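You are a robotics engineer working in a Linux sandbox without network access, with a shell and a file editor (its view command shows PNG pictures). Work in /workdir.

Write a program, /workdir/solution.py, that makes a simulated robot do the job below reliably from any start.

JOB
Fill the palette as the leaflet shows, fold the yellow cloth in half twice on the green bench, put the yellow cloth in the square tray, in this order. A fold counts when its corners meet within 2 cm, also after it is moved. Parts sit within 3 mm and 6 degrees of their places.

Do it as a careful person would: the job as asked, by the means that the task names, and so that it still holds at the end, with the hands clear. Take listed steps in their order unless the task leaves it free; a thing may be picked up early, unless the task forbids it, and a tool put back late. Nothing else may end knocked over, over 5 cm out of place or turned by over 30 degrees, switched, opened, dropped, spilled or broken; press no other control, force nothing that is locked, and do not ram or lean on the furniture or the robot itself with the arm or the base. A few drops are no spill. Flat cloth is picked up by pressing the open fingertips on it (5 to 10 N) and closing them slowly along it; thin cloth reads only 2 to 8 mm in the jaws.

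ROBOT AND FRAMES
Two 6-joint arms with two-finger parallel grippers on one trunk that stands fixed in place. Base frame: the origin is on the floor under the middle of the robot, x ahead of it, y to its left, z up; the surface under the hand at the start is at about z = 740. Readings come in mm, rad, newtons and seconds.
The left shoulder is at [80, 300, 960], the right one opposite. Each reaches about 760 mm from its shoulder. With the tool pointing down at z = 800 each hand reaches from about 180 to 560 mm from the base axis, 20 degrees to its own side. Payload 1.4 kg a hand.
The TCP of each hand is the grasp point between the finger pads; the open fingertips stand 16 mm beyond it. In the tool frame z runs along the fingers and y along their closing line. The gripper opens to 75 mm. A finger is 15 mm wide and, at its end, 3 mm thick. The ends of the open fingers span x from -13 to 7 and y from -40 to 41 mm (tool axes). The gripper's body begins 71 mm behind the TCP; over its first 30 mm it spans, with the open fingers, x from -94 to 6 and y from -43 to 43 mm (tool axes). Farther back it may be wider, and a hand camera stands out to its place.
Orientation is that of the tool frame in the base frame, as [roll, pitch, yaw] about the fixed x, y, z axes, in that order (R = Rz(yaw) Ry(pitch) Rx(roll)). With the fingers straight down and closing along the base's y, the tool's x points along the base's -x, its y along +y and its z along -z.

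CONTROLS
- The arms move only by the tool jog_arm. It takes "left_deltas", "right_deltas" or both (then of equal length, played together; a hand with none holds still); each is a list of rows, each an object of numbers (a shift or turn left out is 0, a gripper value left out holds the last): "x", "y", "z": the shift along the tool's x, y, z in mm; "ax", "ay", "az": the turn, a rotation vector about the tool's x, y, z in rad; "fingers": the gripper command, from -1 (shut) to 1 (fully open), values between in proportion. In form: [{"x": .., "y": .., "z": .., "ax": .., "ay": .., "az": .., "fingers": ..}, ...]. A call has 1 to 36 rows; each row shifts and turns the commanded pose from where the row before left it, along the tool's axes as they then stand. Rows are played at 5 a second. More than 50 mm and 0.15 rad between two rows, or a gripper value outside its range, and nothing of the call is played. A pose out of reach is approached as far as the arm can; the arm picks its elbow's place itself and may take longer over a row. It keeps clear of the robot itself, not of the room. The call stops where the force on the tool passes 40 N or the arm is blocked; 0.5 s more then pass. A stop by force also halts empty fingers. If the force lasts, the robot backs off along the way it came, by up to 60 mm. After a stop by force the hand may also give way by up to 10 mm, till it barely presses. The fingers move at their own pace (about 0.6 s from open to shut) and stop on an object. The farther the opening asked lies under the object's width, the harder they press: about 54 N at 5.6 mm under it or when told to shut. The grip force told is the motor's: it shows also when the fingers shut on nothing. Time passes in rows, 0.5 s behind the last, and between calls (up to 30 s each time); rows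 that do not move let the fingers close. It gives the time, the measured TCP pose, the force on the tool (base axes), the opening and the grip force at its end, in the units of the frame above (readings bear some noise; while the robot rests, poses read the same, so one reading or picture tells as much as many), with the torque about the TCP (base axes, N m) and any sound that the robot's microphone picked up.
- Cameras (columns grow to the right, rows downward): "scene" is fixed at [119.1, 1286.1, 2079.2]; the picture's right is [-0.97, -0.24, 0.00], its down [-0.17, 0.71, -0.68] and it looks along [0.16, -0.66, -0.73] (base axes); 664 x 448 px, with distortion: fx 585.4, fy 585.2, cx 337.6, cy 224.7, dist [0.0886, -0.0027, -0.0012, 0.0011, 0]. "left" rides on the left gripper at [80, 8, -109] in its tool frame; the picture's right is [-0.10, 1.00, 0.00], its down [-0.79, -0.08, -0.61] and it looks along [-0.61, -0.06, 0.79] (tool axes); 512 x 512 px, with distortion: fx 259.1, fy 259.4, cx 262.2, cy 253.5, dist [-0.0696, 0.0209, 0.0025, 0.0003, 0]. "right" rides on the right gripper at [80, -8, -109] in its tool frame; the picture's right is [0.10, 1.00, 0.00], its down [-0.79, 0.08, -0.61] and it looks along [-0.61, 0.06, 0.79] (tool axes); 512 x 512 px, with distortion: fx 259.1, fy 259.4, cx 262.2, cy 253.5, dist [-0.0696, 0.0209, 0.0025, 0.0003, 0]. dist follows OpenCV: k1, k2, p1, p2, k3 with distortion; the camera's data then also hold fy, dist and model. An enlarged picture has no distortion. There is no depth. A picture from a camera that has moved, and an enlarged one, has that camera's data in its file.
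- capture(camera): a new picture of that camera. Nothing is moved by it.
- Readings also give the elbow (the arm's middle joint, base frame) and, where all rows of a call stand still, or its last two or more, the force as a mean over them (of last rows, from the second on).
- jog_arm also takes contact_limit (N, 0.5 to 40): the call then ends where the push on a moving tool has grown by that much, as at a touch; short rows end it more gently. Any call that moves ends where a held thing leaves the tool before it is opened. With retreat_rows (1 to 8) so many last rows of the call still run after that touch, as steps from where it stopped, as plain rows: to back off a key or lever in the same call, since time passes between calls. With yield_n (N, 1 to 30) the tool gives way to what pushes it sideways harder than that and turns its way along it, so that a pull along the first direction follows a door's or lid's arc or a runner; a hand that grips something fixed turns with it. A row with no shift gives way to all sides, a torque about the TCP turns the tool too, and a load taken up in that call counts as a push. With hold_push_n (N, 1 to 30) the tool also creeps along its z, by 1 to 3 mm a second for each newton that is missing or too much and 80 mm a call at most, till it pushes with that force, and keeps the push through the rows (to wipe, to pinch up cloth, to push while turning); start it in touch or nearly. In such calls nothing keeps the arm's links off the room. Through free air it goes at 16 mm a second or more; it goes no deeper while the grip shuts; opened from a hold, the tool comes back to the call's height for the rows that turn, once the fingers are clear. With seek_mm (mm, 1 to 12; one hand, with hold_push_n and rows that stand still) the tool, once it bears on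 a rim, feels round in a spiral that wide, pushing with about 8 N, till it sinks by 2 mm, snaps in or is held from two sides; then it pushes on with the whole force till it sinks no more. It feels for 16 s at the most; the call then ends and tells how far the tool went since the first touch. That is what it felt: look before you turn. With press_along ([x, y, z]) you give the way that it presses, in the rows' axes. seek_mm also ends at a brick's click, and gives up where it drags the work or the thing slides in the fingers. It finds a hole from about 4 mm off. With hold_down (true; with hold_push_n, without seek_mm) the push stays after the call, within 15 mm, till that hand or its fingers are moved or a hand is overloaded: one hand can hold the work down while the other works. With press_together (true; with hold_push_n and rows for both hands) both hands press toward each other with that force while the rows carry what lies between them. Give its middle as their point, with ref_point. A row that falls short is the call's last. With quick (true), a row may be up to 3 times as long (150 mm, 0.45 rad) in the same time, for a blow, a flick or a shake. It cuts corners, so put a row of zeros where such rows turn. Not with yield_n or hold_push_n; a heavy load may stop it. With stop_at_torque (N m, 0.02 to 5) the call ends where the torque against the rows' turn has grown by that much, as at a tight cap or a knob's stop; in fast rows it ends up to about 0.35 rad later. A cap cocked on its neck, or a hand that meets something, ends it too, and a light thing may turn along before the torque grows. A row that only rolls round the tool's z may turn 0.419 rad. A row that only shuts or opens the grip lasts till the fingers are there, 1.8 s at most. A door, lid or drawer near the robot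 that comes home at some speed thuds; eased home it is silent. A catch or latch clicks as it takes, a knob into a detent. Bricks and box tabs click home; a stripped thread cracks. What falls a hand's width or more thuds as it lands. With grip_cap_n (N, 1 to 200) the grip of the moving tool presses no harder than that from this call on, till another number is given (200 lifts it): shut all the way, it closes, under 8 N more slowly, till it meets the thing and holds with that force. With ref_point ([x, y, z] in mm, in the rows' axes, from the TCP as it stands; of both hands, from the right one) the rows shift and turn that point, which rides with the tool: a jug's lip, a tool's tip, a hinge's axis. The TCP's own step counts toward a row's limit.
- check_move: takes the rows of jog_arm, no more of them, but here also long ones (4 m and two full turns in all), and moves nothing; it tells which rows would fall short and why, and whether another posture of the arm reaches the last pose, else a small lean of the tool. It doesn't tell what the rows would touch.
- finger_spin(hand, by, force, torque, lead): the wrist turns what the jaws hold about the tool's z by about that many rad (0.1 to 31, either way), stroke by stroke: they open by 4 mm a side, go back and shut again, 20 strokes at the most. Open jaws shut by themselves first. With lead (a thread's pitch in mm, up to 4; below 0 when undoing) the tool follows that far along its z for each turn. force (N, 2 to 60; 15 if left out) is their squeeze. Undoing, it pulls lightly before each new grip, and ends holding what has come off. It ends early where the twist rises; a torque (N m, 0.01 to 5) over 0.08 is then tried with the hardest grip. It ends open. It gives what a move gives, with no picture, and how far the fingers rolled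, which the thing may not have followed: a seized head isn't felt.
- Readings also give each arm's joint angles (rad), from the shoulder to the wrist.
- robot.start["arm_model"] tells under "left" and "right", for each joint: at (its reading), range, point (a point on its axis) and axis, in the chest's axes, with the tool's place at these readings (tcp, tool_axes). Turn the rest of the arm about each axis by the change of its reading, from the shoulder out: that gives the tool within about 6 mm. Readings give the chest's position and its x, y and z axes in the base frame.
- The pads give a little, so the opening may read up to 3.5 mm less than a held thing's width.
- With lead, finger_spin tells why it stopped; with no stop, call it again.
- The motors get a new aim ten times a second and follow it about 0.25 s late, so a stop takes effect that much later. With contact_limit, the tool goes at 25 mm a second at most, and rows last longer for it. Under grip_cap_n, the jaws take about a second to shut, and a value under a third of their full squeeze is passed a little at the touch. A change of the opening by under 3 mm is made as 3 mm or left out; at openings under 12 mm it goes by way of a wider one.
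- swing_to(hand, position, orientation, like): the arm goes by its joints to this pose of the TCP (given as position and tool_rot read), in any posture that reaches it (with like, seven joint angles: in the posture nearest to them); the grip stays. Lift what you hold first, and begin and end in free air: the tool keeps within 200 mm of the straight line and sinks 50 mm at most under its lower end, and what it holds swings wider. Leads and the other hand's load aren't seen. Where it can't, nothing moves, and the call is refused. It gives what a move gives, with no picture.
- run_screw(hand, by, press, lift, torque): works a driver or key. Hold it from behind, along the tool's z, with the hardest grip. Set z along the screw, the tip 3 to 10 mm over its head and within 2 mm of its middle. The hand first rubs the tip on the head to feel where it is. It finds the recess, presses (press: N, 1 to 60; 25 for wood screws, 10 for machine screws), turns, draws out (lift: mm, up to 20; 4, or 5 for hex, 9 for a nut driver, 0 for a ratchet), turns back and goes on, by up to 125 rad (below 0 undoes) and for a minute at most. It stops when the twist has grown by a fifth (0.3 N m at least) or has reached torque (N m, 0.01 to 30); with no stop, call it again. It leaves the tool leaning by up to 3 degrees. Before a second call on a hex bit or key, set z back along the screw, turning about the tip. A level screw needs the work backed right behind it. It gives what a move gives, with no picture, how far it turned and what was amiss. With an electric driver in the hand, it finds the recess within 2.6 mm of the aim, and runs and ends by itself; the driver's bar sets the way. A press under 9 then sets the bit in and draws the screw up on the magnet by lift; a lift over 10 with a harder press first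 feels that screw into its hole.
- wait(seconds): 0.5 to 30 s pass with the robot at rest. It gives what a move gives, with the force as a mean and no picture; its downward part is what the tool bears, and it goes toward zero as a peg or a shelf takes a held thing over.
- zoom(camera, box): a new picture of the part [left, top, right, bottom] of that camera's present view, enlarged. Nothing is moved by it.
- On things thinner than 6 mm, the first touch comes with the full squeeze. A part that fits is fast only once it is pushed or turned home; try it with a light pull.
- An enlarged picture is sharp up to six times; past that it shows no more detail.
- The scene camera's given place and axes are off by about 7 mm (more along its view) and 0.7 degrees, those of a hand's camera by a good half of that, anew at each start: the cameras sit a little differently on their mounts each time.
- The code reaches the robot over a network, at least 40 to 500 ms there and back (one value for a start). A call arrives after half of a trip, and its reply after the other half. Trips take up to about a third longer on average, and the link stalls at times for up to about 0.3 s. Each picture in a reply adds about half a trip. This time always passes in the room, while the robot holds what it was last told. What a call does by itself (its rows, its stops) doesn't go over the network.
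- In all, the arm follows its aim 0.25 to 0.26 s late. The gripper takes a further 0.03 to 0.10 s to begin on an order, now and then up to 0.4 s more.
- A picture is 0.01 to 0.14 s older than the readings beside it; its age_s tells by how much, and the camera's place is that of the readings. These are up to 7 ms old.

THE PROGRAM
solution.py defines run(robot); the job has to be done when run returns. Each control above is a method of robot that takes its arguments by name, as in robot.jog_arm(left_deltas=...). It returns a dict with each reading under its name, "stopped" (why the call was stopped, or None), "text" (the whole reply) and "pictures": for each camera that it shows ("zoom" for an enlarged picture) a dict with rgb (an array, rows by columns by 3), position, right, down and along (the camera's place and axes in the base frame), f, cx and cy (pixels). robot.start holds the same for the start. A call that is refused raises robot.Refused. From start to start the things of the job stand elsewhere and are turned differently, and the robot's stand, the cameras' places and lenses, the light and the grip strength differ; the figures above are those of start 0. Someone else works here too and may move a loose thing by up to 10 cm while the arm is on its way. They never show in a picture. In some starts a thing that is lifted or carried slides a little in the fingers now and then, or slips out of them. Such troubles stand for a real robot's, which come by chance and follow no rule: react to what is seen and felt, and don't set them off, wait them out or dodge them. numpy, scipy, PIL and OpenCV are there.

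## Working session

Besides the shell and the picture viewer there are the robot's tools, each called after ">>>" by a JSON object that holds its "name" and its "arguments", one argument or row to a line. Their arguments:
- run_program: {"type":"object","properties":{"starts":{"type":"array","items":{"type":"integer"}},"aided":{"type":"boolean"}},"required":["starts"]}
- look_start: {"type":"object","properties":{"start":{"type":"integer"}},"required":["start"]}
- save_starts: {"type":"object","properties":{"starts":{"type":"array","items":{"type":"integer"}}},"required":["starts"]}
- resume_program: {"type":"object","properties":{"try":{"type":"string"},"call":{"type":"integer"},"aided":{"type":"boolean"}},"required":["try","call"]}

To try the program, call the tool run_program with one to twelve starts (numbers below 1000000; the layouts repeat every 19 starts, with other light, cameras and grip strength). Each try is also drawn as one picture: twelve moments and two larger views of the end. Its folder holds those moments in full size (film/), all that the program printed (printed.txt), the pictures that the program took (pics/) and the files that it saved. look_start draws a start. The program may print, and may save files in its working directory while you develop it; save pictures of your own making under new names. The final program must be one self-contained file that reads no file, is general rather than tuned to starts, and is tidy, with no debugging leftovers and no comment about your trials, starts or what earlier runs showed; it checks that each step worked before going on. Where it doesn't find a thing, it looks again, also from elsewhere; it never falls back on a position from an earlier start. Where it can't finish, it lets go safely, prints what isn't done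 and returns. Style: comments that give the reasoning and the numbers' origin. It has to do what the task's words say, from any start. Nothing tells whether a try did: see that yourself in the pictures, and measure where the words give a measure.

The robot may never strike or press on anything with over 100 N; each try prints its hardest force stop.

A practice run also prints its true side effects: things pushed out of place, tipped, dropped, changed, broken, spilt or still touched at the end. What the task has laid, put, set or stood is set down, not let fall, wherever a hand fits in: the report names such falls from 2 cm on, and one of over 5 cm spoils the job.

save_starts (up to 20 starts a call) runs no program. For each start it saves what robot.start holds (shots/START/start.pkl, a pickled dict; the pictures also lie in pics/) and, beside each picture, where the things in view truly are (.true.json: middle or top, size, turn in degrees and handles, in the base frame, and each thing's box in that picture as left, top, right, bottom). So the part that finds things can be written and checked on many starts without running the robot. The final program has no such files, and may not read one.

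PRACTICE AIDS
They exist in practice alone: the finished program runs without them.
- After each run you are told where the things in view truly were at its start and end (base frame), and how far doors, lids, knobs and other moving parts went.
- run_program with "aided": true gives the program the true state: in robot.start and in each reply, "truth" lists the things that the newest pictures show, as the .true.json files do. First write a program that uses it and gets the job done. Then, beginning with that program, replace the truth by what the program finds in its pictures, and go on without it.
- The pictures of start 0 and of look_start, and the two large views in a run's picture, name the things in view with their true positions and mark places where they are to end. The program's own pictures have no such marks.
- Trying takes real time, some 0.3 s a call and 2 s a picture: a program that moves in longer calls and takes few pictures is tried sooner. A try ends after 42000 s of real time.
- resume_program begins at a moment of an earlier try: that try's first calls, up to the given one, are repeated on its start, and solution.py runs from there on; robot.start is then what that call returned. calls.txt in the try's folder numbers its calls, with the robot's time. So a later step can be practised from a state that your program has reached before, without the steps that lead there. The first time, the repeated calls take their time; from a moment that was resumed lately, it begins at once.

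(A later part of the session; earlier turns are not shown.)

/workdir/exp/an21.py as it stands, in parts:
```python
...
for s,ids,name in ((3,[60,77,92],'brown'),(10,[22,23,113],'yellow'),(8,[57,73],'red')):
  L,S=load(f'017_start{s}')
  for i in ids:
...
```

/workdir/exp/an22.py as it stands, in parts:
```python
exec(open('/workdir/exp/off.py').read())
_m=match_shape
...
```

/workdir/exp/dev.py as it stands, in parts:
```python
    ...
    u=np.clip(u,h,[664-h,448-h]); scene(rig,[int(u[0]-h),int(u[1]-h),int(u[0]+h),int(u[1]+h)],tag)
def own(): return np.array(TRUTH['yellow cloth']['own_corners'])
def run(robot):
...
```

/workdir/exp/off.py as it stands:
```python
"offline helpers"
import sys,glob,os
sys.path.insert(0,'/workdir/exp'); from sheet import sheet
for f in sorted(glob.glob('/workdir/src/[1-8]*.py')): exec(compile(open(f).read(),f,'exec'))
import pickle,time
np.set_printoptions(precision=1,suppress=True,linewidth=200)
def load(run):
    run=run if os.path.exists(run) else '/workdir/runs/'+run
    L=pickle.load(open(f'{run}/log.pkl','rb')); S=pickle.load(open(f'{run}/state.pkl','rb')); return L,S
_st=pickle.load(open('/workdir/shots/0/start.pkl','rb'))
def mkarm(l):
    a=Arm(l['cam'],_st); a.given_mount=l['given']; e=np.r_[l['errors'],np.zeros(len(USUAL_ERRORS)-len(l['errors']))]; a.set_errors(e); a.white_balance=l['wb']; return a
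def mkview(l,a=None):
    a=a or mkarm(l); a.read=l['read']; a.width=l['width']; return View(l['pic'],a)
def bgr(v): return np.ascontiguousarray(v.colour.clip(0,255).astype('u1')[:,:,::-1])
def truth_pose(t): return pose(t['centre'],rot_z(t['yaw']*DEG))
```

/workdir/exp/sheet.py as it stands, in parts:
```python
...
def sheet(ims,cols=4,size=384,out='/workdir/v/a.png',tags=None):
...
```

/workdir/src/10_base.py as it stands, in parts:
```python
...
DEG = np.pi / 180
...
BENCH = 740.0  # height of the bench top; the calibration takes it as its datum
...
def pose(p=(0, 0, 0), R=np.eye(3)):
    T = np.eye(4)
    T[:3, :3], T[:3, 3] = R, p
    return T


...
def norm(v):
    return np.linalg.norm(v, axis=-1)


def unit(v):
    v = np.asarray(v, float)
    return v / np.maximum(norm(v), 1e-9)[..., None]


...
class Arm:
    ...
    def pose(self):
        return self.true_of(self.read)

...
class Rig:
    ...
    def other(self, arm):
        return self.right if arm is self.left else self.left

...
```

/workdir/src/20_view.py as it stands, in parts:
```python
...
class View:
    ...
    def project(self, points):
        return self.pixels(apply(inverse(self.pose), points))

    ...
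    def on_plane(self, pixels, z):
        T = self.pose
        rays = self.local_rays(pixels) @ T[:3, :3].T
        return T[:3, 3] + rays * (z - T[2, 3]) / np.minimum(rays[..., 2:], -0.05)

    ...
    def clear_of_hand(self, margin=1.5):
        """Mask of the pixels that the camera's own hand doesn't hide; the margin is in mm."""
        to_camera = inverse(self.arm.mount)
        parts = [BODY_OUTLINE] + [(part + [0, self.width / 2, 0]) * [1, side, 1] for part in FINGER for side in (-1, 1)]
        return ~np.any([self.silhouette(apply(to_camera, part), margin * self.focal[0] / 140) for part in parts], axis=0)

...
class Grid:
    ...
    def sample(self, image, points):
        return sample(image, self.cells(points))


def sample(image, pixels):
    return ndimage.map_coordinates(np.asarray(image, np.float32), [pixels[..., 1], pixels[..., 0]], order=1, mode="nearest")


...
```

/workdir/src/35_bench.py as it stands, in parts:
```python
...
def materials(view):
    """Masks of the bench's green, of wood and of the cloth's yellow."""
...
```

```bash
cd /workdir; cat > src/60_clothsee.py <<'E'


# ------------------------------------------------------------------ seeing the cloth

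SIDE = 305.0           # of the square cloth, measured on pictures of it spread out
CLOTH_TOP = BENCH + 1.5


class Tip:
    """A point of the cloth's outline in one picture, as it would lie if it were flat on the bench."""

    def __init__(self, view, one, other):
        """`one` and `other` are the outline's points on its two sides, from the tip outward."""
        lines = []
        for side in (one[3:], other[3:]):
            middle = side.mean(0)
            along = np.linalg.svd(side - middle)[2][0]
            lines.append((middle, along * np.sign(along @ (side[-1] - side[0]))))
        (a, self.first), (b, self.second) = lines
        meet = a + self.first * np.linalg.lstsq(np.column_stack([self.first, -self.second]), b - a, rcond=None)[0][0]
        self.blunt = norm(meet - one[0])
        self.bent = max(np.std(np.cross(side - middle, along)[:, 2]) for side, (middle, along) in zip((one[3:], other[3:]), lines))
        self.point = meet if self.blunt < 3 else one[0]
        self.inward = unit(self.first + self.second)
        self.angle = np.arccos(np.clip(self.first @ self.second, -1, 1))
        self.eye = view.pose[:3, 3]


def tips_in(view, reach=22):
    """The pointed parts of the cloth's outline, each judged by `reach` mm on both sides."""
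    yellow = cv2.morphologyEx(materials(view)[2].astype(np.uint8), cv2.MORPH_OPEN, np.ones((2, 2), np.uint8))
    clear = cv2.erode(view.clear_of_hand().astype(np.uint8), np.ones((5, 5), np.uint8), borderValue=0)
    tips = []
    for contour in cv2.findContours(yellow, cv2.RETR_EXTERNAL, cv2.CHAIN_APPROX_NONE)[0]:
        if cv2.contourArea(contour) < 3000:
            continue
        pixels = ndimage.gaussian_filter1d(contour[:, 0].astype(float), 1.0, axis=0, mode="wrap")
        points = view.on_plane(pixels, CLOTH_TOP)
        run = np.r_[0, np.cumsum(norm(np.diff(points, axis=0)))]
        steps = np.arange(0, run[-1], 1.0)
        free = np.interp(steps, run, sample(clear, pixels)) > 0.99
        points = np.column_stack([np.interp(steps, run, column) for column in points.T])
        sense = np.sign(np.cross(points, np.roll(points, -1, axis=0))[:, 2].sum())
        turn = 0
        for span in (reach // 3, reach):
            back, ahead = points - np.roll(points, span, axis=0), np.roll(points, -span, axis=0) - points
            turn = turn + sense * np.arctan2(np.cross(back, ahead)[:, 2], (back * ahead).sum(1)) / 2
        peaks = (turn == ndimage.maximum_filter1d(turn, reach, mode="wrap")) & (turn > 45 * DEG)
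        for index in np.flatnonzero(peaks & ndimage.minimum_filter1d(free, reach + 1, mode="wrap")):
            sides = [(index + way * np.arange(reach)) % len(points) for way in (-1, 1)]
            tips.append(Tip(view, *(points[side[free[side]]] for side in sides)))
    return tips
E
cat > exp/an23.py <<'E'
exec(open('/workdir/exp/off.py').read())
ims=[]
for s in (6,8,12,16):
    L,S=load(f'017_start{s}')
    for i in [i for i,l in enumerate(L) if l['tag']=='cloth'][6:]:
        v=mkview(L[i]); im=cv2.resize(bgr(v),None,fx=1,fy=1); oc=np.array(L[i]['truth']['yellow cloth']['own_corners'])
        for k,p in enumerate(v.project(oc)): cv2.circle(im,tuple(p.round().astype(int)),9,(255,0,0),1)
        for t in tips_in(v):
            p=v.project(t.point).round().astype(int); cv2.circle(im,tuple(p),3,(0,0,255),-1)
            cv2.putText(im,f'{t.angle/DEG:.0f} {t.blunt:.1f} {t.bent:.1f}',tuple(p+[-40,-8]),0,.5,(255,255,255),1)
        ims.append(im)
sheet(ims,4,450)
E
python3 exp/an23.py
```

```text
(no output)
```

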